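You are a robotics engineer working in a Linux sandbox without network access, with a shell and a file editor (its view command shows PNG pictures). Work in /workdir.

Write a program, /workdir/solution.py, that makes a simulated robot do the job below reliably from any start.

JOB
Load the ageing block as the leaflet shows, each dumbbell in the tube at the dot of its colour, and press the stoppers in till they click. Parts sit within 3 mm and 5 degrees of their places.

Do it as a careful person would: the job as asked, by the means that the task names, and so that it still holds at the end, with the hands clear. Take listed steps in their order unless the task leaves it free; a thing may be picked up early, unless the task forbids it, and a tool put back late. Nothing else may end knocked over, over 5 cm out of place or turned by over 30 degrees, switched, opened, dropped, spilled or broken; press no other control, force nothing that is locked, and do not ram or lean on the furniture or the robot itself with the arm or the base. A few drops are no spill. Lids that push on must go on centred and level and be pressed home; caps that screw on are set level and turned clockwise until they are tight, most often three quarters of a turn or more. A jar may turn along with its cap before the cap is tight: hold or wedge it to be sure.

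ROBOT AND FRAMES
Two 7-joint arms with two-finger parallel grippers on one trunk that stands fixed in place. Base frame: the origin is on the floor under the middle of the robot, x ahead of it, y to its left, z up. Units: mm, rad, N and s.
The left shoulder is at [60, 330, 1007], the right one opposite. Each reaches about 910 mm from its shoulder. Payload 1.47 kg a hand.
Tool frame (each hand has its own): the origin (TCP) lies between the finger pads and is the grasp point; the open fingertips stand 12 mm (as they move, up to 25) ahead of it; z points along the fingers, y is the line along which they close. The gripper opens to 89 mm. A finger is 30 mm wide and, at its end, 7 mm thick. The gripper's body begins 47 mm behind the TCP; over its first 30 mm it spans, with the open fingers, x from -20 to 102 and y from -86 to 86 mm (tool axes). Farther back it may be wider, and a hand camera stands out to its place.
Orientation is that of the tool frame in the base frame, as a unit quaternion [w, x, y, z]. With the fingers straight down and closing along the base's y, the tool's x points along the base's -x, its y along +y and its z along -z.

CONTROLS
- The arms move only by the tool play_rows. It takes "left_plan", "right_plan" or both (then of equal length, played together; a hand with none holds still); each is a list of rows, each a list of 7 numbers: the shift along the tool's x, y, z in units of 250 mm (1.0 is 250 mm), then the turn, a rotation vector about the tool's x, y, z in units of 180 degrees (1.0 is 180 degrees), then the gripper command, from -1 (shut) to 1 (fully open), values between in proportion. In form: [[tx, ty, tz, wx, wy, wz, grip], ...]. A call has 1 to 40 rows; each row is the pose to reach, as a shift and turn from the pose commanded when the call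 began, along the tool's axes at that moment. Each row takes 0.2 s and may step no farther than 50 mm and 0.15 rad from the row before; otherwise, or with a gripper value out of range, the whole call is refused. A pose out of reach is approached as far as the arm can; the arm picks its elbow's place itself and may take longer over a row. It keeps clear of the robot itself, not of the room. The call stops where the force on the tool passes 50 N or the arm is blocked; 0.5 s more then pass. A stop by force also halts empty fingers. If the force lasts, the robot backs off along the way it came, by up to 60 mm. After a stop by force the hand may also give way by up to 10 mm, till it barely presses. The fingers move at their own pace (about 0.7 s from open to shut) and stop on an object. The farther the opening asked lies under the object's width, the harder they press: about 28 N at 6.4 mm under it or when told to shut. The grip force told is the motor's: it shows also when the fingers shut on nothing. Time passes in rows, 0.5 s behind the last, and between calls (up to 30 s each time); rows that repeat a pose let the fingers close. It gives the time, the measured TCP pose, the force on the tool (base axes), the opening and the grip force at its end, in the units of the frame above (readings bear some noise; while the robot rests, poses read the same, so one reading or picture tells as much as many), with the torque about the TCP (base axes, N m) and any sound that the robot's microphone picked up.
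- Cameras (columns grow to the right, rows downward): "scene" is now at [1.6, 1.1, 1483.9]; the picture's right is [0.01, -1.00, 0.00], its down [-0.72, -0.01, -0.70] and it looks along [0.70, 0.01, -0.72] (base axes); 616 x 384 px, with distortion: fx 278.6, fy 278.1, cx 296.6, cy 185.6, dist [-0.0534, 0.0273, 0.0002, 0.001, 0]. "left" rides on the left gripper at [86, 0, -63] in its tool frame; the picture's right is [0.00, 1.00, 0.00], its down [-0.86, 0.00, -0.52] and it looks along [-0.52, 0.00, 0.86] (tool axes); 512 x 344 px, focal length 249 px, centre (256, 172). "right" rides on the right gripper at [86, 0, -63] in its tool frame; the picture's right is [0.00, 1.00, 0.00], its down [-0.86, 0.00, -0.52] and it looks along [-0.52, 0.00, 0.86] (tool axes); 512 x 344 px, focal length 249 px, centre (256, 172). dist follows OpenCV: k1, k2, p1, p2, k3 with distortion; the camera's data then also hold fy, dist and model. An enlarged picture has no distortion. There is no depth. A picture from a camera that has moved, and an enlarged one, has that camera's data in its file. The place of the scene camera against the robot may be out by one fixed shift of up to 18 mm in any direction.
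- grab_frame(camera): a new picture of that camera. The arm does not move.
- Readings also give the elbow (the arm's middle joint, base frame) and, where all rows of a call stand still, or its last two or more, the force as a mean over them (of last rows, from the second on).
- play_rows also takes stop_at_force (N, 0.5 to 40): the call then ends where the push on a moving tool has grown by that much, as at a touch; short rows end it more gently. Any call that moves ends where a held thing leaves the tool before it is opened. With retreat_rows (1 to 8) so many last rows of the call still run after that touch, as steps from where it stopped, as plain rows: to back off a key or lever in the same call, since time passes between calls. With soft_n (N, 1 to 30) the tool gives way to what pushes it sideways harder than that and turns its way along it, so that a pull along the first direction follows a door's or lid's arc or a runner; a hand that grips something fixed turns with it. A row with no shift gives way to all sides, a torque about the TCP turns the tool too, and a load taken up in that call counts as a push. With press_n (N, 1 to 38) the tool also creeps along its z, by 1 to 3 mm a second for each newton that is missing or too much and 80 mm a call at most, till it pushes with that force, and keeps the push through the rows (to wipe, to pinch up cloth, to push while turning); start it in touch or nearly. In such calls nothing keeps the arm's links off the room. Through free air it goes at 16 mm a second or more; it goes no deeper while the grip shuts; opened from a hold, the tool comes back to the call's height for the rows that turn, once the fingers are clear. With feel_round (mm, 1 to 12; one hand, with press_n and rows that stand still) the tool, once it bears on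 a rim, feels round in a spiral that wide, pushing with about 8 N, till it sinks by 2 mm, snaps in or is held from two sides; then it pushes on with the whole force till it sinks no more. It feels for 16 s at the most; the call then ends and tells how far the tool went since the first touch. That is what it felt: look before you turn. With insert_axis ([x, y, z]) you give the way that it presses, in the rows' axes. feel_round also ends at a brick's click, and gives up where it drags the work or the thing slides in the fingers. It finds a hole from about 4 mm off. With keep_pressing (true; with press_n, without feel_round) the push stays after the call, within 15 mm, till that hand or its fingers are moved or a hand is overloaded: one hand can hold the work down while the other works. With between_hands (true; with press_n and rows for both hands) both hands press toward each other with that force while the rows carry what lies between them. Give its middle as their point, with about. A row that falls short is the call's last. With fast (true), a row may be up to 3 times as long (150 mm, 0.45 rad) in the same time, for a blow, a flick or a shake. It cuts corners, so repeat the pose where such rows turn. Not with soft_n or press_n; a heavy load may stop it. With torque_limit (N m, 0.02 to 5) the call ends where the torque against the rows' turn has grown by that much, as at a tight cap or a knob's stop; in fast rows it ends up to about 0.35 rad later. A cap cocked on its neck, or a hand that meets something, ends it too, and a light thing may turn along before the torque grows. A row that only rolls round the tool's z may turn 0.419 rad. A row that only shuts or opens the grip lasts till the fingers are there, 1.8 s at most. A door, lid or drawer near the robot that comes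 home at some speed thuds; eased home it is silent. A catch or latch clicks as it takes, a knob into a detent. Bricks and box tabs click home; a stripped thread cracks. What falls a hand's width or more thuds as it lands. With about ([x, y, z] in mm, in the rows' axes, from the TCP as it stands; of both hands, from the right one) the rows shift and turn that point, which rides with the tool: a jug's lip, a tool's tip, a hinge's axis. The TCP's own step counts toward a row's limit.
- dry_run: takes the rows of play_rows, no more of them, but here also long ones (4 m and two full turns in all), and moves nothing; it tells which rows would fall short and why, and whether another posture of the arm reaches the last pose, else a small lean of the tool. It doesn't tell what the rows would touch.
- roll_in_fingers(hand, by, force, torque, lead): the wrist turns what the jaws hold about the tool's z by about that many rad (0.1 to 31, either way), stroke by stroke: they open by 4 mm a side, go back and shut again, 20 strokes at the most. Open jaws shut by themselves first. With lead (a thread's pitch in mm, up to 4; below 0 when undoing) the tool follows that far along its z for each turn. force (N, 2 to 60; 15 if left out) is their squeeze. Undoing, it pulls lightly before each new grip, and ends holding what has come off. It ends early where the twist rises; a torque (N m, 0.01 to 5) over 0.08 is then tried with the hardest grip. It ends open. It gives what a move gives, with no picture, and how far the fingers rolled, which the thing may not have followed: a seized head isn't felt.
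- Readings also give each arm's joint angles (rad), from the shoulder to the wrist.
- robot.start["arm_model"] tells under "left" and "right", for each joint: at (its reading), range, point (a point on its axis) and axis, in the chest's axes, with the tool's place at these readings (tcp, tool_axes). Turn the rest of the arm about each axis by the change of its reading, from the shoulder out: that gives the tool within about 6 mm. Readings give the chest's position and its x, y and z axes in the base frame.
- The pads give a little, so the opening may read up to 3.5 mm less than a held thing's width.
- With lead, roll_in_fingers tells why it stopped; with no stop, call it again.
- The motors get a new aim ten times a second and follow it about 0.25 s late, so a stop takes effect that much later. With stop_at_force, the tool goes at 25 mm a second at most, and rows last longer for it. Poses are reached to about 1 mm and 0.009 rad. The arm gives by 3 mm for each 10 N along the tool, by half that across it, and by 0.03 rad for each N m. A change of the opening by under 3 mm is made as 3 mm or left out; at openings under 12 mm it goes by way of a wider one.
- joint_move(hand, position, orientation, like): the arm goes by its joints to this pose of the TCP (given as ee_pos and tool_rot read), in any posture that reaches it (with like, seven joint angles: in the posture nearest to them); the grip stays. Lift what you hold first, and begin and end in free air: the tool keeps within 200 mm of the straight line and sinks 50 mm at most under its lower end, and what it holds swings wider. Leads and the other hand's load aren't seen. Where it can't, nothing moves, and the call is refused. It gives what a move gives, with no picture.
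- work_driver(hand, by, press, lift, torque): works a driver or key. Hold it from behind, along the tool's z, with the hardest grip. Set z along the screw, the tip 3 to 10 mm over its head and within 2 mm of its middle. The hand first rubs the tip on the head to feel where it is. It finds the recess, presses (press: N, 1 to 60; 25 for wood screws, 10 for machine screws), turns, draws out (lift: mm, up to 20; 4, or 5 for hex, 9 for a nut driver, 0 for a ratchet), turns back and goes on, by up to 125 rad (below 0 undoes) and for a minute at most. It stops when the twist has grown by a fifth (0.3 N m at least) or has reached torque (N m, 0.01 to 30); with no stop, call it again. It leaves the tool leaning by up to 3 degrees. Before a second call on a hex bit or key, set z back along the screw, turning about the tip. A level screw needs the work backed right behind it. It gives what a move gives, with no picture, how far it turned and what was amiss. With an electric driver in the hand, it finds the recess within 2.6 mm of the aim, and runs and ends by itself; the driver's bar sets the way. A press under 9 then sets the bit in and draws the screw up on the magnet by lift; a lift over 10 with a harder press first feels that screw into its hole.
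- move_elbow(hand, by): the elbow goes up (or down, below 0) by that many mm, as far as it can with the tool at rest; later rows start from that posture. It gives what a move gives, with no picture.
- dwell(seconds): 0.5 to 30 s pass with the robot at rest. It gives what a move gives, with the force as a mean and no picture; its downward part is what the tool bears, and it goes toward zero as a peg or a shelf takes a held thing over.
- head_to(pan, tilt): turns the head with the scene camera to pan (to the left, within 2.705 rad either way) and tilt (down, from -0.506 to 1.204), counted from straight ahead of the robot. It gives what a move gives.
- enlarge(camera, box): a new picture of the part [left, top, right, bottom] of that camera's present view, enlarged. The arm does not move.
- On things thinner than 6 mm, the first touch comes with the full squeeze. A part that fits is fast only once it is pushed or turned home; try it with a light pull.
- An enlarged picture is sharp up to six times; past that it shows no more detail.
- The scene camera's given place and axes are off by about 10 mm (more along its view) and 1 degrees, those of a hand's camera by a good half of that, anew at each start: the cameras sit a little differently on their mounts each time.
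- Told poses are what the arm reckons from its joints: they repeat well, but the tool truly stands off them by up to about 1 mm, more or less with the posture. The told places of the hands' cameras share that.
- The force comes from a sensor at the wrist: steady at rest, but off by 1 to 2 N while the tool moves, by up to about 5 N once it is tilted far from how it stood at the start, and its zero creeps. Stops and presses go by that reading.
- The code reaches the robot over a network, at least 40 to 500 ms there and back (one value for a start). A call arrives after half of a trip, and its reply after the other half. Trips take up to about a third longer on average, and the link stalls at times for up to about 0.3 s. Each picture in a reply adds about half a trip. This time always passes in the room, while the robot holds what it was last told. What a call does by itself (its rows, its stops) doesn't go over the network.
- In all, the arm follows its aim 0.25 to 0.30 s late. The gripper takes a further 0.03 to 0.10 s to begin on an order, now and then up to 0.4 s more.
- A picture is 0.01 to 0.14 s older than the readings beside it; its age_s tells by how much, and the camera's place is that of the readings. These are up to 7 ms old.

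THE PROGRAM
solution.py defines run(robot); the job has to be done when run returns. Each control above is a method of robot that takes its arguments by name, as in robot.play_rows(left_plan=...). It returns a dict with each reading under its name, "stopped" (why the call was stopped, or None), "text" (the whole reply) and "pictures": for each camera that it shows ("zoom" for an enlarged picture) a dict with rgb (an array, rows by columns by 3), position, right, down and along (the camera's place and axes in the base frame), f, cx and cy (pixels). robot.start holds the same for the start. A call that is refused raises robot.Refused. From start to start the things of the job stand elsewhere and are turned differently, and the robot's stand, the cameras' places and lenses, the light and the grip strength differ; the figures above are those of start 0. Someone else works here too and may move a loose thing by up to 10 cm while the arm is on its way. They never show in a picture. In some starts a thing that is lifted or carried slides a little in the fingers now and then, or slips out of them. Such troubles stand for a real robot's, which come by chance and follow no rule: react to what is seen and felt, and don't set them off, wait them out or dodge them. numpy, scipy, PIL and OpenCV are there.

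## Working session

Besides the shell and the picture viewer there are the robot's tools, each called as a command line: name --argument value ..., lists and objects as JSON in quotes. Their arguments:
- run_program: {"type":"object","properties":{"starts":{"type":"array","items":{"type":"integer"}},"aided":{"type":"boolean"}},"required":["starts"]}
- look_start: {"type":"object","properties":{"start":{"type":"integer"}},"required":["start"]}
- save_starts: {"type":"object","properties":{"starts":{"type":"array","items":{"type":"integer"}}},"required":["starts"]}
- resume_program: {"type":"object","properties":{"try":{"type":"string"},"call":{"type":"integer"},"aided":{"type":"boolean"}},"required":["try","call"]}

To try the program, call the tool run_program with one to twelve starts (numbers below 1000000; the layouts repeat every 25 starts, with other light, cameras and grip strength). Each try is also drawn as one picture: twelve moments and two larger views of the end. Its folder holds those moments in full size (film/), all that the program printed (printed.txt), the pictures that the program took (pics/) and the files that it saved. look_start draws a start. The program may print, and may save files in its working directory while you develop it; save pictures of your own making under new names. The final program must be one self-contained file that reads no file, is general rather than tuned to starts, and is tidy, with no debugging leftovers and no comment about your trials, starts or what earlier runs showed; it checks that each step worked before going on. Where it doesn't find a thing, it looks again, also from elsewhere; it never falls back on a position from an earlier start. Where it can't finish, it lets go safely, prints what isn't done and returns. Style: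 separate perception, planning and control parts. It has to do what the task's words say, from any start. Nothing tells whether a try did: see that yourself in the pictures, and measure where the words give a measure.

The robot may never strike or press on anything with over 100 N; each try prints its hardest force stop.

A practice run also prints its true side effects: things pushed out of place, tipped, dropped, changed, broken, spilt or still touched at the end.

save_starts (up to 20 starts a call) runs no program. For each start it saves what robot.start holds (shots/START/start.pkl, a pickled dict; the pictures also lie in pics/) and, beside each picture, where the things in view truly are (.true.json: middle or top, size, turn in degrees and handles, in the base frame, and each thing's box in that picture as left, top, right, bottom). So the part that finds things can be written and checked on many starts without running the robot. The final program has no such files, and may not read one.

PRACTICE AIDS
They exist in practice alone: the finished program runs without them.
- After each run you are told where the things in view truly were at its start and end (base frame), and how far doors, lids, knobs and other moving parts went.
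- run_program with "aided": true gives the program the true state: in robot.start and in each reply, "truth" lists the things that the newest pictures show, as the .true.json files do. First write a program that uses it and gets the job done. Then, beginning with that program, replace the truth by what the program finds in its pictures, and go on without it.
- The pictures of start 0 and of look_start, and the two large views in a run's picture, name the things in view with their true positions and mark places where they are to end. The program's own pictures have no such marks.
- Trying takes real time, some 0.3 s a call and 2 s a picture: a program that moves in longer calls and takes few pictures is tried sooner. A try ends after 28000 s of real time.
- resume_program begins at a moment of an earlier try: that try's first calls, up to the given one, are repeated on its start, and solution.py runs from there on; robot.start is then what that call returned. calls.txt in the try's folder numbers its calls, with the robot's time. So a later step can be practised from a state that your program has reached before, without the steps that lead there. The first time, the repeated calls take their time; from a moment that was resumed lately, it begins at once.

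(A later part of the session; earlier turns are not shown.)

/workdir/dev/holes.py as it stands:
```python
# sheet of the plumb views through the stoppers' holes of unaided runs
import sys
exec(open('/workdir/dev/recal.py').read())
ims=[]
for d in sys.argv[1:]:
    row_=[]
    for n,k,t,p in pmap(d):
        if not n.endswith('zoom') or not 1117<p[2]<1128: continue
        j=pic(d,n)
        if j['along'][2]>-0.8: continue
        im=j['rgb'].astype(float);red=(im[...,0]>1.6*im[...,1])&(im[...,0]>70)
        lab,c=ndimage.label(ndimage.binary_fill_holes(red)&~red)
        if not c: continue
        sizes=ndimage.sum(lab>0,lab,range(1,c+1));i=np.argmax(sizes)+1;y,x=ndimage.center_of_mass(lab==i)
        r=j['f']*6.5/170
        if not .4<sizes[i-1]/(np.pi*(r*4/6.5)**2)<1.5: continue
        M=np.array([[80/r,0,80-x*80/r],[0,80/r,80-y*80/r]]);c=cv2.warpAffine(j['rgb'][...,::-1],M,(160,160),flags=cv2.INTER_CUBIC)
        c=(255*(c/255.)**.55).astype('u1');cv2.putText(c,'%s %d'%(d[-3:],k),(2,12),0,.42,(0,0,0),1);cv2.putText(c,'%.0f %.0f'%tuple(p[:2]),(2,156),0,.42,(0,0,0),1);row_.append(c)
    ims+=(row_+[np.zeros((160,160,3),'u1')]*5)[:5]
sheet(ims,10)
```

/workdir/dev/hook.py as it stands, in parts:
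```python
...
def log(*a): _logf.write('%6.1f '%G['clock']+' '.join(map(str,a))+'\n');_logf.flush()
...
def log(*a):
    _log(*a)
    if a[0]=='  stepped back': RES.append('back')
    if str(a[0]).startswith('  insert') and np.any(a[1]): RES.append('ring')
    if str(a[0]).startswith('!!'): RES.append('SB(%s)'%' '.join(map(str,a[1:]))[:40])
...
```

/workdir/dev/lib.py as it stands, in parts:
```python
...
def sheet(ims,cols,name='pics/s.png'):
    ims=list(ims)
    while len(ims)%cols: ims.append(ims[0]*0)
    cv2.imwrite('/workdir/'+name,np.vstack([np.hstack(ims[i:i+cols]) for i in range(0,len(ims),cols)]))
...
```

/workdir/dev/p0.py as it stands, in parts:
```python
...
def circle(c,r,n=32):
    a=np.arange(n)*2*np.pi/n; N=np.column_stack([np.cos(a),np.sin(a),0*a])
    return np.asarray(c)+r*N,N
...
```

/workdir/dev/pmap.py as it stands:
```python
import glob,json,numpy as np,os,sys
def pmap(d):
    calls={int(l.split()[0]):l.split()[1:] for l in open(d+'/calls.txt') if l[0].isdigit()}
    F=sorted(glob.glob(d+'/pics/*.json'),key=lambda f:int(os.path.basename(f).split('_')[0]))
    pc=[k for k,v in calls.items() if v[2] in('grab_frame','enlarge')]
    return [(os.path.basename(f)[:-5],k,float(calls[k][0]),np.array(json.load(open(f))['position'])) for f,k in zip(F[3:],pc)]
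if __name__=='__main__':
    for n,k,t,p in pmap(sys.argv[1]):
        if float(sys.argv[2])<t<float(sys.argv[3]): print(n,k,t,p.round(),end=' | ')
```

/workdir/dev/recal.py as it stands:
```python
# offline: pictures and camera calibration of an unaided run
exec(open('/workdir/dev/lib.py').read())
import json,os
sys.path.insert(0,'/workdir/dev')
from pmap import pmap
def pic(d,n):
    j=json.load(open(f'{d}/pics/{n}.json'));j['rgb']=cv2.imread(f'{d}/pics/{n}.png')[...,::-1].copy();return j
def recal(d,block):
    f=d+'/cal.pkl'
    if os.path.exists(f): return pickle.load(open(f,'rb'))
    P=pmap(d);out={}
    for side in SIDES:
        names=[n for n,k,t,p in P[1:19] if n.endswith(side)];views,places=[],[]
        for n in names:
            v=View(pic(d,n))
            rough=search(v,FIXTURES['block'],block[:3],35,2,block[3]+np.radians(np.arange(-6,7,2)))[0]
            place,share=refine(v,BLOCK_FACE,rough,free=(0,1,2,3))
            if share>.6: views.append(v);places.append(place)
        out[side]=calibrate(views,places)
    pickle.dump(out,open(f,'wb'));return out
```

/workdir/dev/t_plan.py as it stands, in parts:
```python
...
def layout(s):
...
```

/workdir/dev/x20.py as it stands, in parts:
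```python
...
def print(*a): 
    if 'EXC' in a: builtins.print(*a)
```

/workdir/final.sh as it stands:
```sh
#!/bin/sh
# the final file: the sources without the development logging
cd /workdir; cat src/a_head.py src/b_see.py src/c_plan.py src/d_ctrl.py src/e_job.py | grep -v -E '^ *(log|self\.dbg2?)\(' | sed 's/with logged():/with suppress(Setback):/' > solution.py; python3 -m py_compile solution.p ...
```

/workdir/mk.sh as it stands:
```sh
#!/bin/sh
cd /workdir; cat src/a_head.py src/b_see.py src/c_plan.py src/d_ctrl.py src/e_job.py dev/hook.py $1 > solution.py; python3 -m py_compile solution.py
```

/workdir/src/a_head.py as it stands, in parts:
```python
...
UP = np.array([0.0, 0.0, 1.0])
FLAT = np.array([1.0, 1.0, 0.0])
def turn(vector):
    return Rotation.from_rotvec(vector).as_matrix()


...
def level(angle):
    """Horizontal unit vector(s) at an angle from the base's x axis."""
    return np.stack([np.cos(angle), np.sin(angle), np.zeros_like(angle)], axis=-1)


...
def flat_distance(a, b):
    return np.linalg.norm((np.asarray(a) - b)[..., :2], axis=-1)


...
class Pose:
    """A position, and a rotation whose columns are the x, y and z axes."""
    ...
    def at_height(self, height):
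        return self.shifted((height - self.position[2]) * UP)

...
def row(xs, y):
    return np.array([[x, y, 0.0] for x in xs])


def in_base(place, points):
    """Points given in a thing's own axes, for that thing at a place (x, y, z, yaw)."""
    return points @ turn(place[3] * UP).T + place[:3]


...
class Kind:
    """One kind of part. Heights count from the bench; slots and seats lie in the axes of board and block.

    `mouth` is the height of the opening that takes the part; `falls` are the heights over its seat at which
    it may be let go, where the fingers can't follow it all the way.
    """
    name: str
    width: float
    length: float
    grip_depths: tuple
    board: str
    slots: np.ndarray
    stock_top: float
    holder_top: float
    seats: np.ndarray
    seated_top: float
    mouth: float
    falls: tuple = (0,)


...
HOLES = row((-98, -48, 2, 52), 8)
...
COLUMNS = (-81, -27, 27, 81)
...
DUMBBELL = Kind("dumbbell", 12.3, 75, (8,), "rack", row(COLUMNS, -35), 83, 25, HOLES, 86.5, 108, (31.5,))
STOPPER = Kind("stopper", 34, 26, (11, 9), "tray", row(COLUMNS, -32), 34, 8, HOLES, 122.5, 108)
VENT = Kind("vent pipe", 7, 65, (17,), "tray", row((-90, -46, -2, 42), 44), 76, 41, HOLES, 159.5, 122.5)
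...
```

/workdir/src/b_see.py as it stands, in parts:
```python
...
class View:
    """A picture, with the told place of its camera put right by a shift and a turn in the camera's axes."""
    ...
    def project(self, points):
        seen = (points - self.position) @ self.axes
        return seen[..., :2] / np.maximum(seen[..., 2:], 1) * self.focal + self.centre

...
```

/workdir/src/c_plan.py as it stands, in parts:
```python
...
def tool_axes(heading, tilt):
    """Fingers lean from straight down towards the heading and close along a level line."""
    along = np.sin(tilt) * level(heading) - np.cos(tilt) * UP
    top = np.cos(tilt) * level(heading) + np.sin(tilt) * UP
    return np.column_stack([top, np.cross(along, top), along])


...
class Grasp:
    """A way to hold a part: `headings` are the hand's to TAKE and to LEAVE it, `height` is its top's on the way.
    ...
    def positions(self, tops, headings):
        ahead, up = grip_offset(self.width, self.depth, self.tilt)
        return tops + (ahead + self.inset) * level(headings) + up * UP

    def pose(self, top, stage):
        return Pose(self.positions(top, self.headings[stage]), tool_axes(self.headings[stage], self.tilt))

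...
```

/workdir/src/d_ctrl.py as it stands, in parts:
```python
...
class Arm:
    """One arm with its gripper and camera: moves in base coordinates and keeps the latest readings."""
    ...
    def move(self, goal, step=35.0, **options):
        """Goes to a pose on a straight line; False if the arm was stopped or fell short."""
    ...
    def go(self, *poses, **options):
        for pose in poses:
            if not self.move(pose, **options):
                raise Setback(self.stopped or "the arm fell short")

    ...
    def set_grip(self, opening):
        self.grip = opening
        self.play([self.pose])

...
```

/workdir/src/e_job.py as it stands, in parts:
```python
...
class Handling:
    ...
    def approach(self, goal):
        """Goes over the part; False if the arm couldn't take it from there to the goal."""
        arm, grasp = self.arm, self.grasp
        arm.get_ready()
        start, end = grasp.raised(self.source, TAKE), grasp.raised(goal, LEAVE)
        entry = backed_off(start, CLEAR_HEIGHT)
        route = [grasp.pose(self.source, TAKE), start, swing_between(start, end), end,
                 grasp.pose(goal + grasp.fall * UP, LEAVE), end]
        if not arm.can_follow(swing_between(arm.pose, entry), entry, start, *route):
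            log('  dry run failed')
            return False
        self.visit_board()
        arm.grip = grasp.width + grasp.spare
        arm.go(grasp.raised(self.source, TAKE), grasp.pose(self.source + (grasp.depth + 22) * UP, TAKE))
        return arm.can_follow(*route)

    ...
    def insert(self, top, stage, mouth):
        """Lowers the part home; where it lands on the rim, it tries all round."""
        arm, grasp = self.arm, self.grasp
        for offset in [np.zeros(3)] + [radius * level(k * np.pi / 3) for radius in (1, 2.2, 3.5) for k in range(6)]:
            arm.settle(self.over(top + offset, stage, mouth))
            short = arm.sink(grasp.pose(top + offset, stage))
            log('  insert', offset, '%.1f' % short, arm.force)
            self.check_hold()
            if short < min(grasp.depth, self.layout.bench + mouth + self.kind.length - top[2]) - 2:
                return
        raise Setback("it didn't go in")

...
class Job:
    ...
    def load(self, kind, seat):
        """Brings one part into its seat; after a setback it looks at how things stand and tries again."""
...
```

```bash
cd /workdir && cp -r src src_old7 && python - <<'E'
import re
def sub(f,a,b):
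    s=open(f).read();assert s.count(a)==1,(f,a);open(f,'w').write(s.replace(a,b))
sub('src/a_head.py','row(COLUMNS, -32), 34, 8, HOLES, 122.5, 108)','row(COLUMNS, -32), 34, 8, HOLES, 122.5, 108, (8,))')
sub('src/a_head.py',"it may be let go, where the fingers can't follow it all the way.","it may be let go, where the fingers can't follow it all the way or, holding it stiffly, would rock the tube.")
sub('src/e_job.py',"""        arm, grasp = self.arm, self.grasp
        for offset in [np.zeros(3)] +""","""        arm, grasp = self.arm, self.grasp
        entry = min(grasp.depth, self.layout.bench + mouth + self.kind.length - top[2])
        for offset in [np.zeros(3)] +""")
sub('src/e_job.py',"if short < min(grasp.depth, self.layout.bench + mouth + self.kind.length - top[2]) - 2:","if short < max(entry - 2, 2):")
E
./final.sh; wc -l solution.py; awk 'length>120' solution.py | wc -l; md5sum solution.py
```

```text
1626 solution.py
0
366b5e528a5ff7d34cc51d3a1d977a89  solution.py
```

run_program --starts '[229,205,206,207,208]'

```text
start 229: the program ran to its end; ended at 1494 s after 939 calls; force stops 0; side effects: none; picture: runs/105_start229/film.png
truly, at the start (base frame, mm): ageing block middle [664.0, -54.0, 855.0], turned -58.0 degrees; ageing tube middle [744.0, 328.0, 888.0], turned -108.0 degrees; small dumbbell middle [635.0, 251.0, 875.0], turned -108.0 degrees; vent pipe middle [645.0, -255.0, 873.0], turned -75.0 degrees; ageing tube middle [727.0, 277.0, 888.0], turned -108.0 degrees; small dumbbell middle [669.0, 353.0, 875.0], turned -108.0 degrees; vent pipe middle [657.0, -298.0, 873.0], turned -75.0 degrees; ageing tube middle [710.0, 226.0, 888.0], turned -108.0 degrees; vent pipe middle [668.0, -340.0, 873.0], turned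 -75.0 degrees; ageing tube middle [692.0, 175.0, 888.0], turned -108.0 degrees; small dumbbell middle [652.0, 302.0, 875.0], turned -108.0 degrees; vent pipe middle [679.0, -383.0, 873.0], turned -75.0 degrees; dial thermometer middle [690.0, -426.0, 875.0], turned -75.0 degrees; stopper middle [574.0, -283.0, 851.0], turned -75.0 degrees; stopper middle [588.0, -335.0, 851.0], turned -75.0 degrees; stopper middle [602.0, -387.0, 851.0], turned -75.0 degrees
truly, at the end (base frame, mm): ageing block middle [664.0, -54.0, 855.0], turned -58.0 degrees; ageing tube middle [619.0, 33.0, 888.0], turned -134.0 degrees; small dumbbell middle [619.0, 35.0, 879.0], turned -59.0 degrees; vent pipe middle [698.0, -93.0, 956.0], turned -58.0 degrees; ageing tube middle [645.0, -10.0, 888.0], turned -124.0 degrees; small dumbbell middle [646.0, -8.0, 879.0], turned -58.0 degrees; vent pipe middle [671.0, -50.0, 956.0], turned -60.0 degrees; ageing tube middle [671.0, -51.0, 888.0], turned -123.0 degrees; small dumbbell middle [671.0, -51.0, 879.0], turned -58.0 degrees; vent pipe middle [645.0, -9.0, 956.0], turned -53.0 degrees; ageing tube middle [698.0, -93.0, 888.0], turned -118.0 degrees; small dumbbell middle [698.0, -94.0, 879.0], turned 122.0 degrees; dial thermometer middle [726.0, -137.0, 874.0], turned -2.0 degrees; stopper middle [698.0, -93.0, 939.0], turned -66.0 degrees; stopper middle [619.0, 33.0, 939.0], turned -53.0 degrees; stopper middle [645.0, -10.0, 939.0], turned -41.0 degrees
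truly, parts that move: third island drawer slides from 0 (shut) to 360 (open) mm: 0 at the start, 0 to 0 on the way, 0 at the end; fourth island drawer slides from 0 (shut) to 360 (open) mm: 0 at the start, 0 to 0 on the way, 0 at the end
The block is loaded.

start 205: the program ran to its end; ended at 1799 s after 1239 calls; force stops 0; side effects: none; picture: runs/105_start205/film.png
truly, at the start (base frame, mm): ageing block middle [677.0, 44.0, 855.0], turned -85.0 degrees; ageing tube middle [647.0, 435.0, 888.0], turned -85.0 degrees; small dumbbell middle [578.0, 321.0, 875.0], turned -85.0 degrees; vent pipe middle [679.0, -146.0, 873.0], turned -65.0 degrees; ageing tube middle [651.0, 382.0, 888.0], turned -85.0 degrees; small dumbbell middle [568.0, 428.0, 875.0], turned -85.0 degrees; vent pipe middle [697.0, -186.0, 873.0], turned -65.0 degrees; ageing tube middle [656.0, 328.0, 888.0], turned -85.0 degrees; small dumbbell middle [583.0, 267.0, 875.0], turned -85.0 degrees; vent pipe middle [716.0, -226.0, 873.0], turned -65.0 degrees; ageing tube middle [661.0, 274.0, 888.0], turned -85.0 degrees; small dumbbell middle [573.0, 374.0, 875.0], turned -85.0 degrees; vent pipe middle [734.0, -266.0, 873.0], turned -65.0 degrees; dial thermometer middle [753.0, -307.0, 875.0], turned -65.0 degrees; stopper middle [613.0, -187.0, 851.0], turned -65.0 degrees; stopper middle [636.0, -236.0, 851.0], turned -65.0 degrees
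truly, at the end (base frame, mm): ageing block middle [677.0, 44.0, 855.0], turned -85.0 degrees; ageing tube middle [690.0, -7.0, 888.0], turned -110.0 degrees; small dumbbell middle [586.0, 228.0, 831.0], turned 91.0 degrees; vent pipe middle [681.0, 93.0, 956.0], turned -48.0 degrees; ageing tube middle [680.0, 93.0, 888.0], turned -150.0 degrees; vent pipe middle [685.0, 42.0, 956.0], turned -51.0 degrees; ageing tube middle [676.0, 143.0, 888.0], turned -131.0 degrees; vent pipe middle [690.0, -7.0, 956.0], turned -53.0 degrees; ageing tube middle [685.0, 42.0, 888.0], turned -110.0 degrees; small dumbbell middle [684.0, -8.0, 879.0], turned -85.0 degrees; vent pipe middle [734.0, -266.0, 873.0], turned -65.0 degrees; dial thermometer middle [694.0, -57.0, 875.0], turned -26.0 degrees; stopper middle [680.0, 93.0, 939.0], turned -49.0 degrees; stopper middle [662.0, -226.0, 851.0], turned -66.0 degrees; stopper middle [690.0, -7.0, 939.0], turned -45.0 degrees; stopper middle [685.0, 42.0, 939.0], turned -34.0 degrees
Setback with dumbbell 1: stopped in row 6 (left hand): the held thing left the tool; the commanded pose is now the measured one. Looking again.
Setback with dumbbell 1: the fingers met something. Looking again.
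Setback with dumbbell 1: the fingers met something. Looking again.
Setback with dumbbell 1: the fingers met something. Looking again.
Setback with dumbbell 1: the fingers met something. Looking again.
Setback with dumbbell 1: the fingers met something. Looking again.
Giving up dumbbell 1: all attempts failed.
Setback with thermometer 1: stopped in row 11 (right hand): the held thing left the tool; the commanded pose is now the measured one. Looking again.
Not done: dumbbell 1 isn't loaded; stopper 1 isn't loaded; vent pipe 1 isn't loaded.

start 206: the program ran to its end; ended at 1909 s after 1086 calls; force stops 0; side effects: none; picture: runs/105_start206/film.png
truly, at the start (base frame, mm): ageing block middle [650.0, 25.0, 855.0], turned -160.0 degrees; ageing tube middle [679.0, 422.0, 888.0], turned -86.0 degrees; small dumbbell middle [607.0, 308.0, 875.0], turned -86.0 degrees; vent pipe middle [717.0, -154.0, 873.0], turned -110.0 degrees; ageing tube middle [682.0, 368.0, 888.0], turned -86.0 degrees; small dumbbell middle [600.0, 416.0, 875.0], turned -86.0 degrees; vent pipe middle [702.0, -195.0, 873.0], turned -110.0 degrees; ageing tube middle [686.0, 314.0, 888.0], turned -86.0 degrees; small dumbbell middle [611.0, 255.0, 875.0], turned -86.0 degrees; vent pipe middle [687.0, -237.0, 873.0], turned -110.0 degrees; ageing tube middle [690.0, 260.0, 888.0], turned -86.0 degrees; small dumbbell middle [604.0, 362.0, 875.0], turned -86.0 degrees; vent pipe middle [672.0, -278.0, 873.0], turned -110.0 degrees; dial thermometer middle [657.0, -320.0, 875.0], turned -110.0 degrees; stopper middle [643.0, -136.0, 851.0], turned -110.0 degrees; stopper middle [624.0, -187.0, 851.0], turned -110.0 degrees
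truly, at the end (base frame, mm): ageing block middle [650.0, 25.0, 855.0], turned -160.0 degrees; ageing tube middle [698.0, 34.0, 888.0], turned -96.0 degrees; vent pipe middle [746.0, 51.0, 956.0], turned -105.0 degrees; ageing tube middle [745.0, 51.0, 888.0], turned -106.0 degrees; vent pipe middle [698.0, 34.0, 956.0], turned -105.0 degrees; ageing tube middle [651.0, 17.0, 888.0], turned -96.0 degrees; small dumbbell middle [652.0, 17.0, 879.0], turned -160.0 degrees; vent pipe middle [652.0, 16.0, 956.0], turned -96.0 degrees; ageing tube middle [603.0, 0.0, 888.0], turned -86.0 degrees; small dumbbell middle [604.0, 0.0, 879.0], turned -160.0 degrees; vent pipe middle [604.0, -1.0, 956.0], turned -111.0 degrees; dial thermometer middle [555.0, -17.0, 875.0], turned -91.0 degrees; stopper middle [745.0, 51.0, 939.0], turned -107.0 degrees; stopper middle [698.0, 34.0, 939.0], turned -102.0 degrees; stopper middle [651.0, 17.0, 939.0], turned -101.0 degrees; stopper middle [603.0, 0.0, 939.0], turned -95.0 degrees
The block is loaded.

start 207: the program ran to its end; ended at 1752 s after 1172 calls; force stops 0; side effects: none; picture: runs/105_start207/film.png
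truly, at the start (base frame, mm): ageing block middle [627.0, 96.0, 855.0], turned -105.0 degrees; ageing tube middle [721.0, 502.0, 888.0], turned -78.0 degrees; small dumbbell middle [665.0, 380.0, 875.0], turned -78.0 degrees; vent pipe middle [667.0, -123.0, 873.0], turned -97.0 degrees; ageing tube middle [732.0, 449.0, 888.0], turned -78.0 degrees; small dumbbell middle [643.0, 486.0, 875.0], turned -78.0 degrees; vent pipe middle [662.0, -166.0, 873.0], turned -97.0 degrees; ageing tube middle [742.0, 396.0, 888.0], turned -78.0 degrees; small dumbbell middle [676.0, 327.0, 875.0], turned -78.0 degrees; vent pipe middle [657.0, -210.0, 873.0], turned -97.0 degrees; ageing tube middle [753.0, 343.0, 888.0], turned -78.0 degrees; small dumbbell middle [654.0, 433.0, 875.0], turned -78.0 degrees; vent pipe middle [652.0, -254.0, 873.0], turned -97.0 degrees; dial thermometer middle [647.0, -298.0, 875.0], turned -97.0 degrees; stopper middle [590.0, -123.0, 851.0], turned -97.0 degrees; stopper middle [584.0, -176.0, 851.0], turned -97.0 degrees
truly, at the end (base frame, mm): ageing block middle [627.0, 96.0, 855.0], turned -105.0 degrees; ageing tube middle [634.0, 92.0, 888.0], turned -69.0 degrees; vent pipe middle [661.0, 188.0, 956.0], turned -79.0 degrees; ageing tube middle [621.0, 44.0, 888.0], turned -105.0 degrees; vent pipe middle [647.0, 141.0, 956.0], turned -79.0 degrees; ageing tube middle [647.0, 141.0, 888.0], turned -133.0 degrees; vent pipe middle [634.0, 91.0, 956.0], turned -80.0 degrees; ageing tube middle [660.0, 188.0, 888.0], turned -114.0 degrees; small dumbbell middle [619.0, 44.0, 879.0], turned -99.0 degrees; vent pipe middle [620.0, 44.0, 956.0], turned -107.0 degrees; dial thermometer middle [608.0, -6.0, 875.0], turned -62.0 degrees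; stopper middle [660.0, 188.0, 939.0], turned -88.0 degrees; stopper middle [647.0, 141.0, 939.0], turned -87.0 degrees; stopper middle [634.0, 92.0, 939.0], turned -87.0 degrees; stopper middle [621.0, 44.0, 939.0], turned -76.0 degrees; parts board middle [613.0, -207.0, 850.0], turned -97.0 degrees
truly, parts that move: third island drawer slides from 0 (shut) to 360 (open) mm: 0 at the start, 0 to 0 on the way, 0 at the end
The block is loaded.

start 208: the program ran to its end; ended at 1744 s after 1114 calls; force stops 0; side effects: none; picture: runs/105_start208/film.png
truly, at the start (base frame, mm): ageing block middle [668.0, 140.0, 855.0], turned 126.0 degrees; ageing tube middle [665.0, 537.0, 888.0], turned -78.0 degrees; vent pipe middle [727.0, -63.0, 873.0], turned -111.0 degrees; ageing tube middle [677.0, 484.0, 888.0], turned -78.0 degrees; small dumbbell middle [588.0, 520.0, 875.0], turned -78.0 degrees; vent pipe middle [711.0, -105.0, 873.0], turned -111.0 degrees; ageing tube middle [688.0, 431.0, 888.0], turned -78.0 degrees; vent pipe middle [695.0, -146.0, 873.0], turned -111.0 degrees; ageing tube middle [700.0, 379.0, 888.0], turned -78.0 degrees; small dumbbell middle [600.0, 467.0, 875.0], turned -78.0 degrees; vent pipe middle [679.0, -187.0, 873.0], turned -111.0 degrees; dial thermometer middle [663.0, -229.0, 875.0], turned -111.0 degrees; stopper middle [653.0, -44.0, 851.0], turned -111.0 degrees; stopper middle [633.0, -95.0, 851.0], turned -111.0 degrees; stopper middle [614.0, -145.0, 851.0], turned -111.0 degrees; stopper middle [594.0, -195.0, 851.0], turned -111.0 degrees
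truly, at the end (base frame, mm): ageing block middle [667.0, 140.0, 855.0], turned 126.0 degrees; ageing tube middle [630.0, 178.0, 888.0], turned -118.0 degrees; vent pipe middle [630.0, 178.0, 956.0], turned -95.0 degrees; ageing tube middle [659.0, 137.0, 888.0], turned -117.0 degrees; ageing tube middle [718.0, 56.0, 888.0], turned -103.0 degrees; vent pipe middle [660.0, 138.0, 956.0], turned -98.0 degrees; ageing tube middle [689.0, 97.0, 888.0], turned -103.0 degrees; small dumbbell middle [630.0, 177.0, 879.0], turned -56.0 degrees; vent pipe middle [689.0, 97.0, 956.0], turned -128.0 degrees; dial thermometer middle [601.0, 218.0, 875.0], turned -91.0 degrees; stopper middle [630.0, 178.0, 939.0], turned -100.0 degrees; stopper middle [718.0, 56.0, 939.0], turned -105.0 degrees; stopper middle [659.0, 137.0, 939.0], turned -98.0 degrees; stopper middle [689.0, 97.0, 939.0], turned -109.0 degrees; parts board middle [640.0, 448.0, 845.0], turned -78.0 degrees
truly, parts that move: fourth island drawer slides from 0 (shut) to 360 (open) mm: 0 at the start, 0 to 0 on the way, 0 at the end; third island drawer slides from 0 (shut) to 360 (open) mm: 0 at the start, 0 to 0 on the way, 0 at the end
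Setback with stopper 2: it isn't where it was. Looking again.
The block is loaded.
```

```bash
cd /workdir; python dev/holes.py runs/105_start229 runs/105_start20[5-8]; tail -45 runs/105_start205/calls.txt | tr '\n' ';'
```

```text
1195 1731.4 s play_rows;1196 1732.6 s play_rows;1197 1732.7 s enlarge;1198 1733.9 s play_rows;1199 1735.1 s play_rows;1200 1736.3 s play_rows;1201 1737.5 s play_rows;1202 1737.6 s grab_frame;1203 1738.2 s enlarge;1204 1741.5 s play_rows;1205 1743.2 s play_rows;1206 1744.0 s joint_move;1207 1744.1 s dry_run;1208 1745.9 s play_rows;1209 1745.9 s grab_frame;1210 1747.8 s play_rows;1211 1749.6 s play_rows;1212 1749.7 s dry_run;1213 1749.8 s enlarge;1214 1750.6 s play_rows;1215 1751.5 s play_rows;1216 1752.3 s play_rows;1217 1753.2 s play_rows;1218 1755.0 s play_rows;1219 1755.8 s play_rows;1220 1756.6 s play_rows;1221 1757.6 s play_rows;1222 1758.4 s play_rows;1223 1759.9 s play_rows;1224 1762.8 s play_rows;1225 1764.9 s play_rows;1226 1767.3 s play_rows;1227 1772.8 s play_rows;1228 1772.9 s grab_frame;1229 1773.9 s play_rows;1230 1774.7 s play_rows;1231 1775.5 s play_rows;1232 1776.3 s play_rows;1233 1784.9 s play_rows;1234 1790.6 s play_rows;1235 1791.6 s play_rows;1236 1793.0 s play_rows;1237 1793.1 s enlarge;1238 1795.3 s play_rows;1239 1798.5 s play_rows;
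```

View /workdir/pics/s.png

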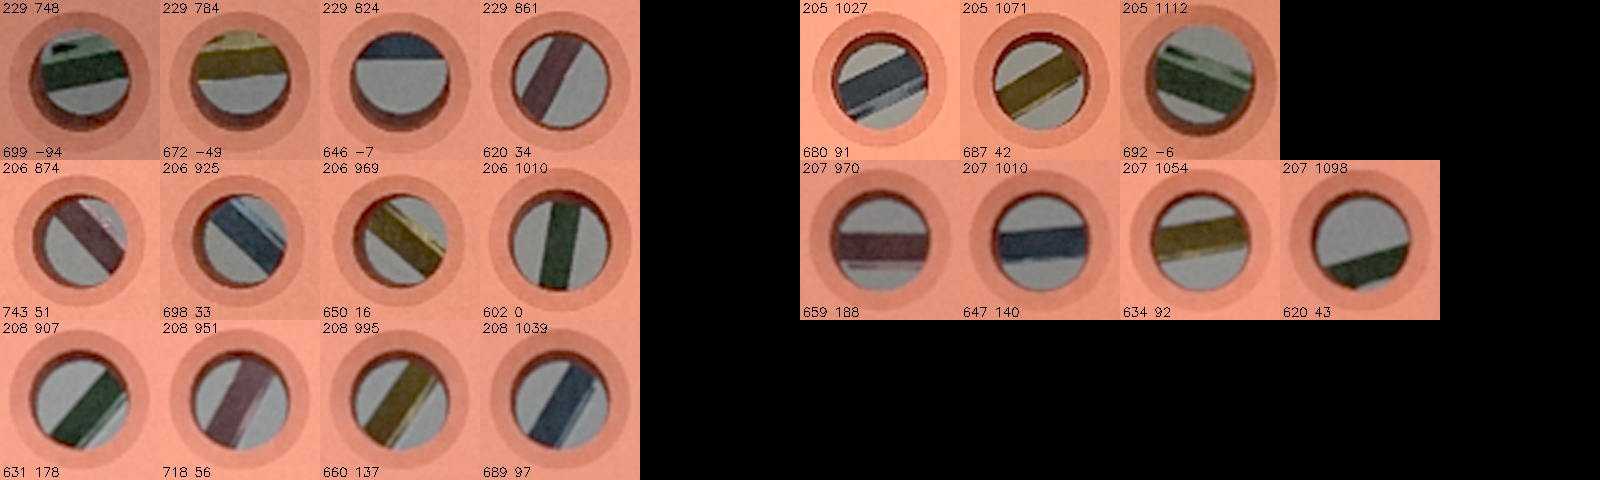

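View /workdir/runs/105_start205/film.png

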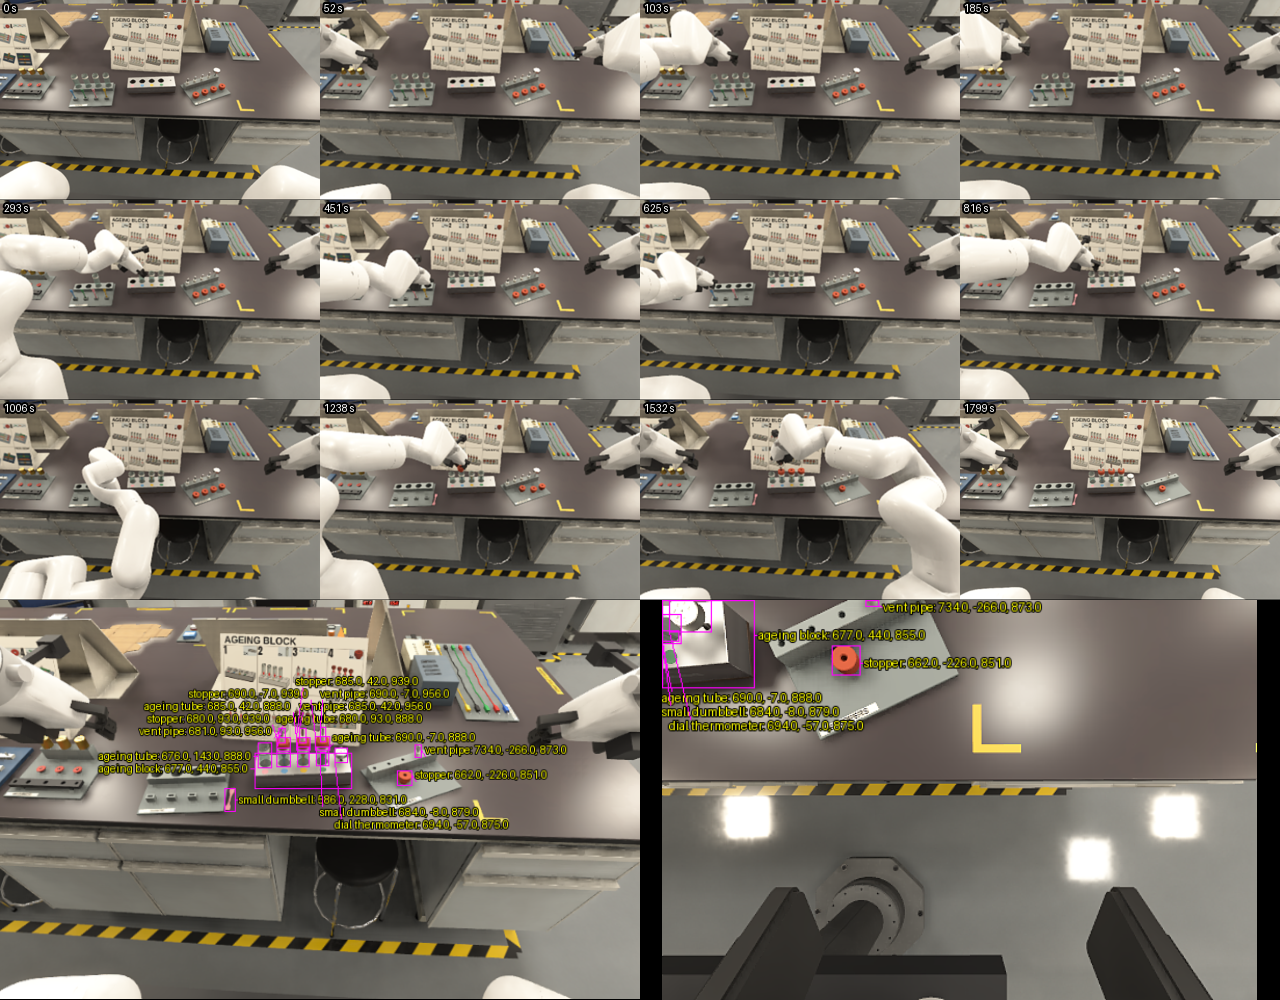

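```bash
cd /workdir && cat > dev/t_205.py <<'E'
exec(open('/workdir/dev/recal.py').read())
d='runs/105_start205'
ims=[]
for n,k,t,p in pmap(d):
    if k<1110: continue
    im=pic(d,n)['rgb'][...,::-1].copy();im=cv2.resize(im,(400,269),interpolation=cv2.INTER_AREA)
    cv2.putText(im,'%d %s %.0f %.0f %.0f'%(k,n[-5:],*p),(2,14),0,.5,(0,255,255),1);ims.append(im)
sheet(ims,4)
E
python dev/t_205.py; awk '$1>=1128 && $1<=1196' runs/105_start205/calls.txt | tr '\n' ';' | sed 's/ s play_rows//g'
```

```text
1128 1632.8;1129 1633.9;1130 1634.7;1131 1635.5;1132 1636.5;1133 1639.5;1134 1641.5;1135 1643.8;1136 1646.4;1137 1646.5 s grab_frame;1138 1647.5;1139 1648.3;1140 1649.1;1141 1650.0;1142 1658.6;1143 1662.4;1144 1663.4;1145 1665.0;1146 1665.1 s enlarge;1147 1666.6;1148 1669.2;1149 1670.6;1150 1671.8;1151 1671.8 s grab_frame;1152 1672.5 s enlarge;1153 1676.0;1154 1677.6;1155 1678.5 s joint_move;1156 1678.6 s dry_run;1157 1680.5;1158 1680.6 s grab_frame;1159 1682.6;1160 1684.2;1161 1684.3 s dry_run;1162 1684.4 s enlarge;1163 1685.3;1164 1686.1;1165 1686.9;1166 1687.7;1167 1689.5;1168 1690.3;1169 1691.2;1170 1692.1;1171 1692.9;1172 1694.6;1173 1697.1;1174 1697.9;1175 1700.1;1176 1703.1;1177 1705.2;1178 1706.0 s joint_move;1179 1709.0;1180 1710.2;1181 1710.3 s grab_frame;1182 1714.2;1183 1716.2;1184 1717.2 s joint_move;1185 1720.0;1186 1721.4;1187 1722.6;1188 1722.7 s grab_frame;1189 1723.0 s enlarge;1190 1724.6;1191 1726.2;1192 1727.4;1193 1727.5 s grab_frame;1194 1730.6;1195 1731.4;1196 1732.6;
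```

View /workdir/pics/s.png

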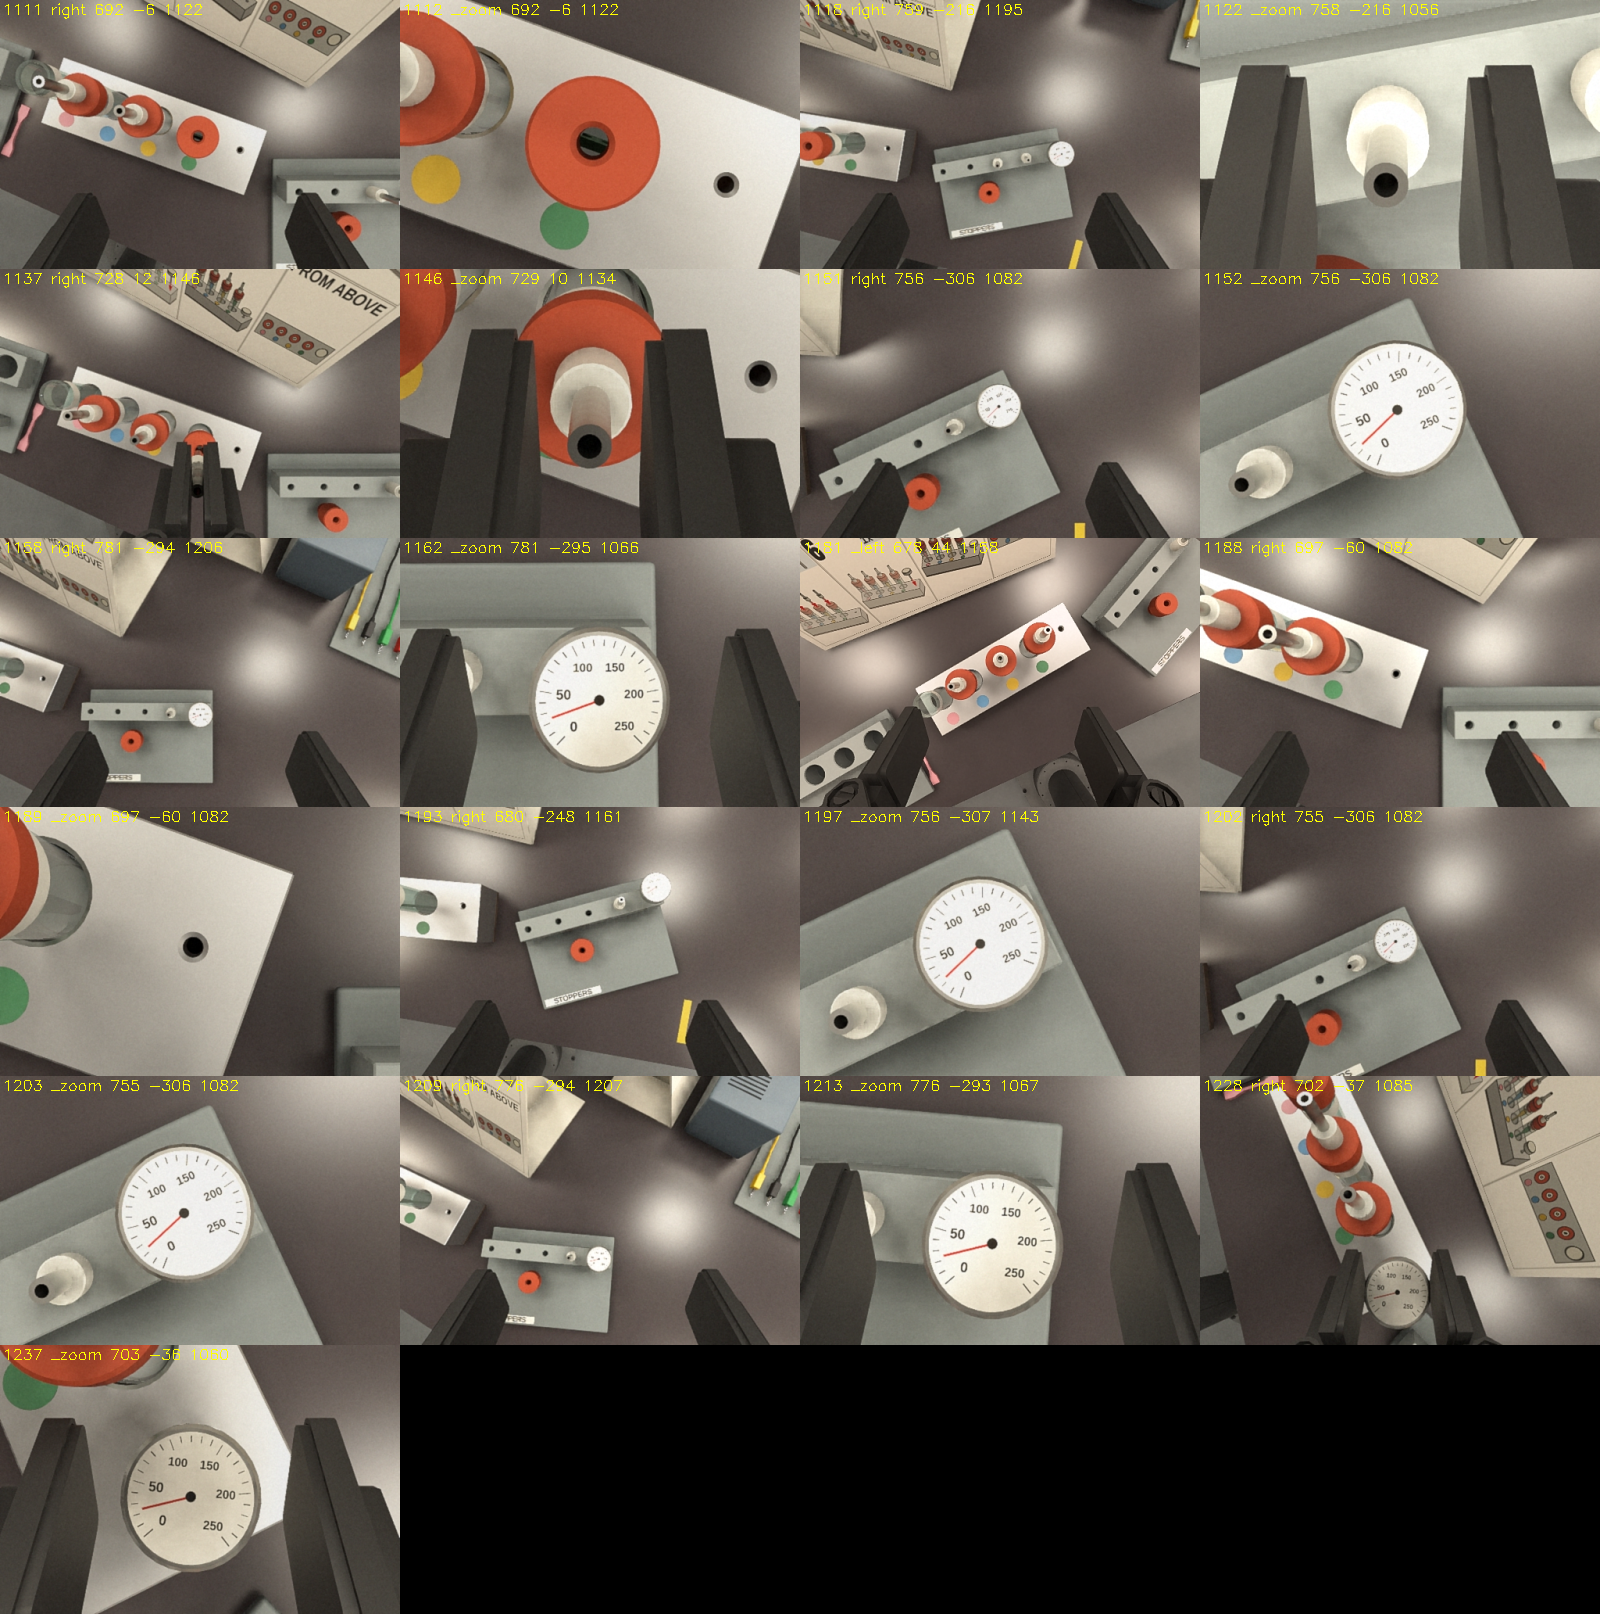

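```bash
cd /workdir && cat > dev/t_205b.py <<'E'
exec(open('/workdir/dev/recal.py').read())
d='runs/105_start205'
cal=recal(d,np.array([677,44,830,np.radians(-85)]));B=cal['right'][1];print(cal)
ims=[]
for n,k,t,p in pmap(d):
    if k not in (1118,1158,1193,1209): continue
    side=n.split('_')[1];v=View(pic(d,n),cal[side][0])
    mid=in_base(B,np.array([52,8,60.]));q=v.project(mid)
    s=v.focal/np.linalg.norm(mid-v.position)*55
    M=np.array([[200/s,0,200-q[0]*200/s],[0,200/s,200-q[1]*200/s]])
    im=cv2.warpAffine(v.rgb[...,::-1].astype('u1'),M,(400,400),flags=cv2.INTER_CUBIC).astype(float)
    g=im.mean(2,keepdims=True);im=np.clip((g+(im-g)*2-30)*1.7,0,255).astype('u1')
    for z in (45,55,65,75):
        a=v.project(in_base(B,HOLES[3]+z*UP));a=M@np.r_[a,1];cv2.circle(im,tuple(a.astype(int)),1,(0,0,255),-1)
    cv2.putText(im,'%d %s'%(k,side),(2,14),0,.5,(255,0,0),1);ims.append(im)
sheet(ims,4)
E
python dev/t_205b.py
```

```text
{'left': (array([ 0.42,  4.63, -4.4 ,  0.  , -0.01,  0.  ]), array([678.26,  42.96, 829.68,  -1.48]), np.float64(0.07196210040107215)), 'right': (array([ 1.24, -2.97, 17.12, -0.01,  0.  , -0.  ]), array([678.75,  43.89, 830.59,  -1.48]), np.float64(0.07932540098940542))}
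```

View /workdir/pics/s.png

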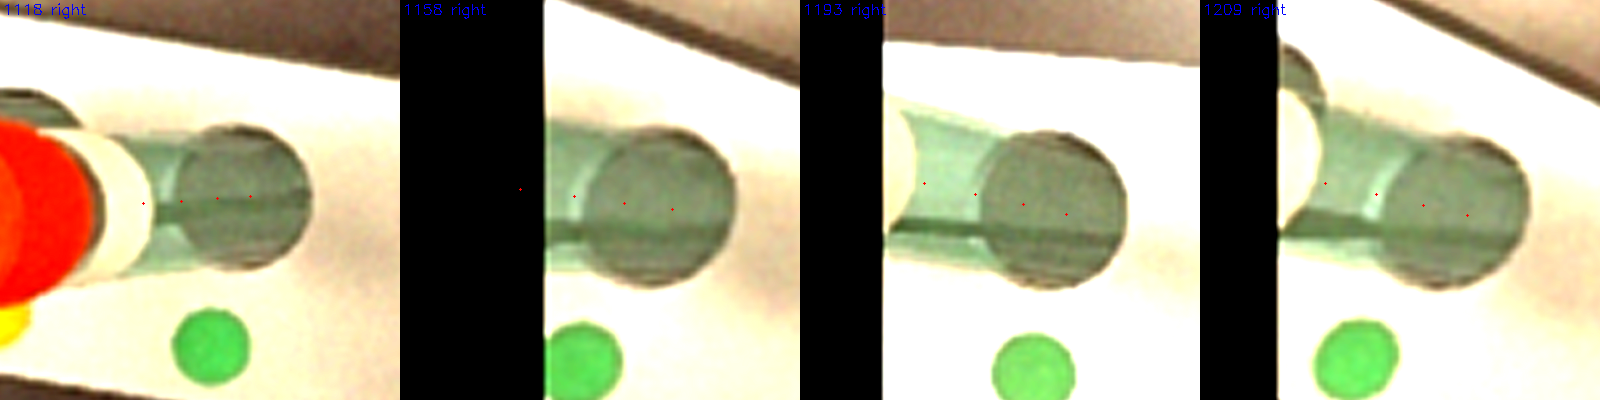

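```bash
cd /workdir && cat > dev/x25.py <<'E'
# dev: resumed with a vent held over its stopper; puts it in many times
import json,os,random
CFG=json.load(open('/workdir/dev/cfg.json'))
def run(robot):
    try:
        G['job']=type('J',(),{'hand':None});arm=Arm(robot,'right');arm.grip=0;eye=Arm(robot,'left');rnd=random.SystemRandom()
        mid=np.array([689.6,-7.1,888]);R=turn(np.radians(-85)*UP);p0=arm.pose;h=np.radians(-35)
        g=Grasp('right',7,17,np.arccos(-p0.axes[2,2]),0,1000,(p0.heading,)*2)
        eye.go(Pose(np.array([470,230,1100.]),tool_axes(-.4,1.2)));eye.go(Pose(np.r_[mid[:2],1000]-200*level(h),tool_axes(h,1.5)));G['truth']=robot.grab_frame(camera='left')['truth']
        def raw(n):
            t=[t for t in G['truth'] if t['name']==n and flat_distance(t['centre'],mid)<15]
            return t[0] if t else None
        def get(n):
            t=raw(n);return (np.round((np.array(t['centre'])-mid)@R,1)[:2].tolist(),t['tilt']) if t else None
        def state(): return get('vent pipe'),raw('vent pipe')['centre'][2],get('stopper'),get('ageing tube')[1],get('small dumbbell')
        top=p0.position-g.positions(np.zeros(3),p0.heading);log('start',top,np.degrees([g.tilt,p0.heading]),*state())
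        bias=(np.array(raw('vent pipe')['centre'])+32.5*UP-top)*FLAT;log('bias',bias)
        def at(c,z): return g.pose(np.r_[(np.array(c)-bias)[:2],z],1)
        for k,fall in enumerate(CFG['falls']):
            off=R@np.array([rnd.uniform(-.7,.7),rnd.choice([-1,1])*rnd.uniform(*CFG['r']),0]);c=np.array(raw('stopper')['centre'])+off
            arm.go(at(c,1020));arm.go(at(c,1020));free=get('vent pipe')
            arm.move(at(c,989.5+fall),step=1.2,stop_at_force=3);st=arm.stopped;before=state()
            if st and before[1]>956+fall+3: log('rim',free,*before);arm.go(arm.pose.at_height(at(c,1020).position[2]),step=1.5);continue
            arm.set_grip(12.5);after=state();v=raw('vent pipe')['centre']
            arm.go(at(v,v[2]+33),step=5);d=get('small dumbbell');bad=d is None or d[1]>3
            log(fall,free,'|',*before,'>',*after,'TOPPLED %s'%(d,) if bad else '')
            if bad: break
            arm.set_grip(0);arm.go(arm.pose.at_height(at(c,1020).position[2]),step=2.5);d=get('small dumbbell')
            if d is None or d[1]>3: log('regrip toppled');break
    except Exception as e: log(traceback.format_exc());print('EXC',repr(e)[:80])
E
python -c "
import json;json.dump({'falls':[19]*26+[0]*10,'r':[0.6,1.6]},open('dev/cfg.json','w'))"; ./mk.sh dev/x25.py
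```

```text
(no output)
```

resume_program --try "105_start205" --call 1141 --aided true

```text
start 205: the program ran to its end; ended at 1654 s after 3 calls; force stops 0; side effects: ta vent2 is still touched; picture: runs/106_start205/film.png
truly, at the start (base frame, mm): ageing block middle [677.0, 44.0, 855.0], turned -85.0 degrees; ageing tube middle [647.0, 435.0, 888.0], turned -85.0 degrees; small dumbbell middle [578.0, 321.0, 875.0], turned -85.0 degrees; vent pipe middle [679.0, -146.0, 873.0], turned -65.0 degrees; ageing tube middle [651.0, 382.0, 888.0], turned -85.0 degrees; small dumbbell middle [568.0, 428.0, 875.0], turned -85.0 degrees; vent pipe middle [697.0, -186.0, 873.0], turned -65.0 degrees; ageing tube middle [656.0, 328.0, 888.0], turned -85.0 degrees; small dumbbell middle [583.0, 267.0, 875.0], turned -85.0 degrees; vent pipe middle [716.0, -226.0, 873.0], turned -65.0 degrees; ageing tube middle [661.0, 274.0, 888.0], turned -85.0 degrees; small dumbbell middle [573.0, 374.0, 875.0], turned -85.0 degrees; vent pipe middle [734.0, -266.0, 873.0], turned -65.0 degrees; dial thermometer middle [753.0, -307.0, 875.0], turned -65.0 degrees; stopper middle [613.0, -187.0, 851.0], turned -65.0 degrees; stopper middle [636.0, -236.0, 851.0], turned -65.0 degrees
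truly, at the end (base frame, mm): ageing block middle [677.0, 44.0, 855.0], turned -85.0 degrees; ageing tube middle [690.0, -7.0, 888.0], turned -110.0 degrees; small dumbbell middle [586.0, 228.0, 831.0], turned 91.0 degrees; vent pipe middle [681.0, 93.0, 956.0], turned -48.0 degrees; ageing tube middle [680.0, 93.0, 888.0], turned -150.0 degrees; small dumbbell middle [681.0, 93.0, 879.0], turned -85.0 degrees; vent pipe middle [685.0, 42.0, 956.0], turned -51.0 degrees; ageing tube middle [676.0, 143.0, 888.0], turned -131.0 degrees; small dumbbell middle [685.0, 42.0, 879.0], turned -85.0 degrees; vent pipe middle [692.0, -7.0, 1002.0], turned -55.0 degrees; ageing tube middle [685.0, 42.0, 888.0], turned -110.0 degrees; small dumbbell middle [688.0, -8.0, 879.0], turned -85.0 degrees; vent pipe middle [734.0, -266.0, 873.0], turned -65.0 degrees; dial thermometer middle [753.0, -307.0, 875.0], turned -65.0 degrees; stopper middle [680.0, 93.0, 939.0], turned -49.0 degrees; stopper middle [662.0, -226.0, 851.0], turned -66.0 degrees
EXC TypeError("'NoneType' object is not subscriptable")
```

```bash
cd /workdir; D=$(ls -d runs/* | tail -1); cat $D/log.txt | tr -d '[](),' | cut -c8-
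```

```text
start  689.93   -7.58 1033.62 30.8  25.04 0.1 2.4 0 1002.0 None 0 0.8 -1.7 0
bias 2.07 0.58 0.  
Traceback most recent call last:
"solution.py" line 1796 in run
=R@np.arrayrnd.uniform-.7.7rnd.choice-11*rnd.uniform*CFG'r'0;c=np.arrayraw'stopper''centre'+off
                                                                                          ~~~~~~~~~~~~~~^^^^^^^^^^
or: 'NoneType' object is not subscriptable
```

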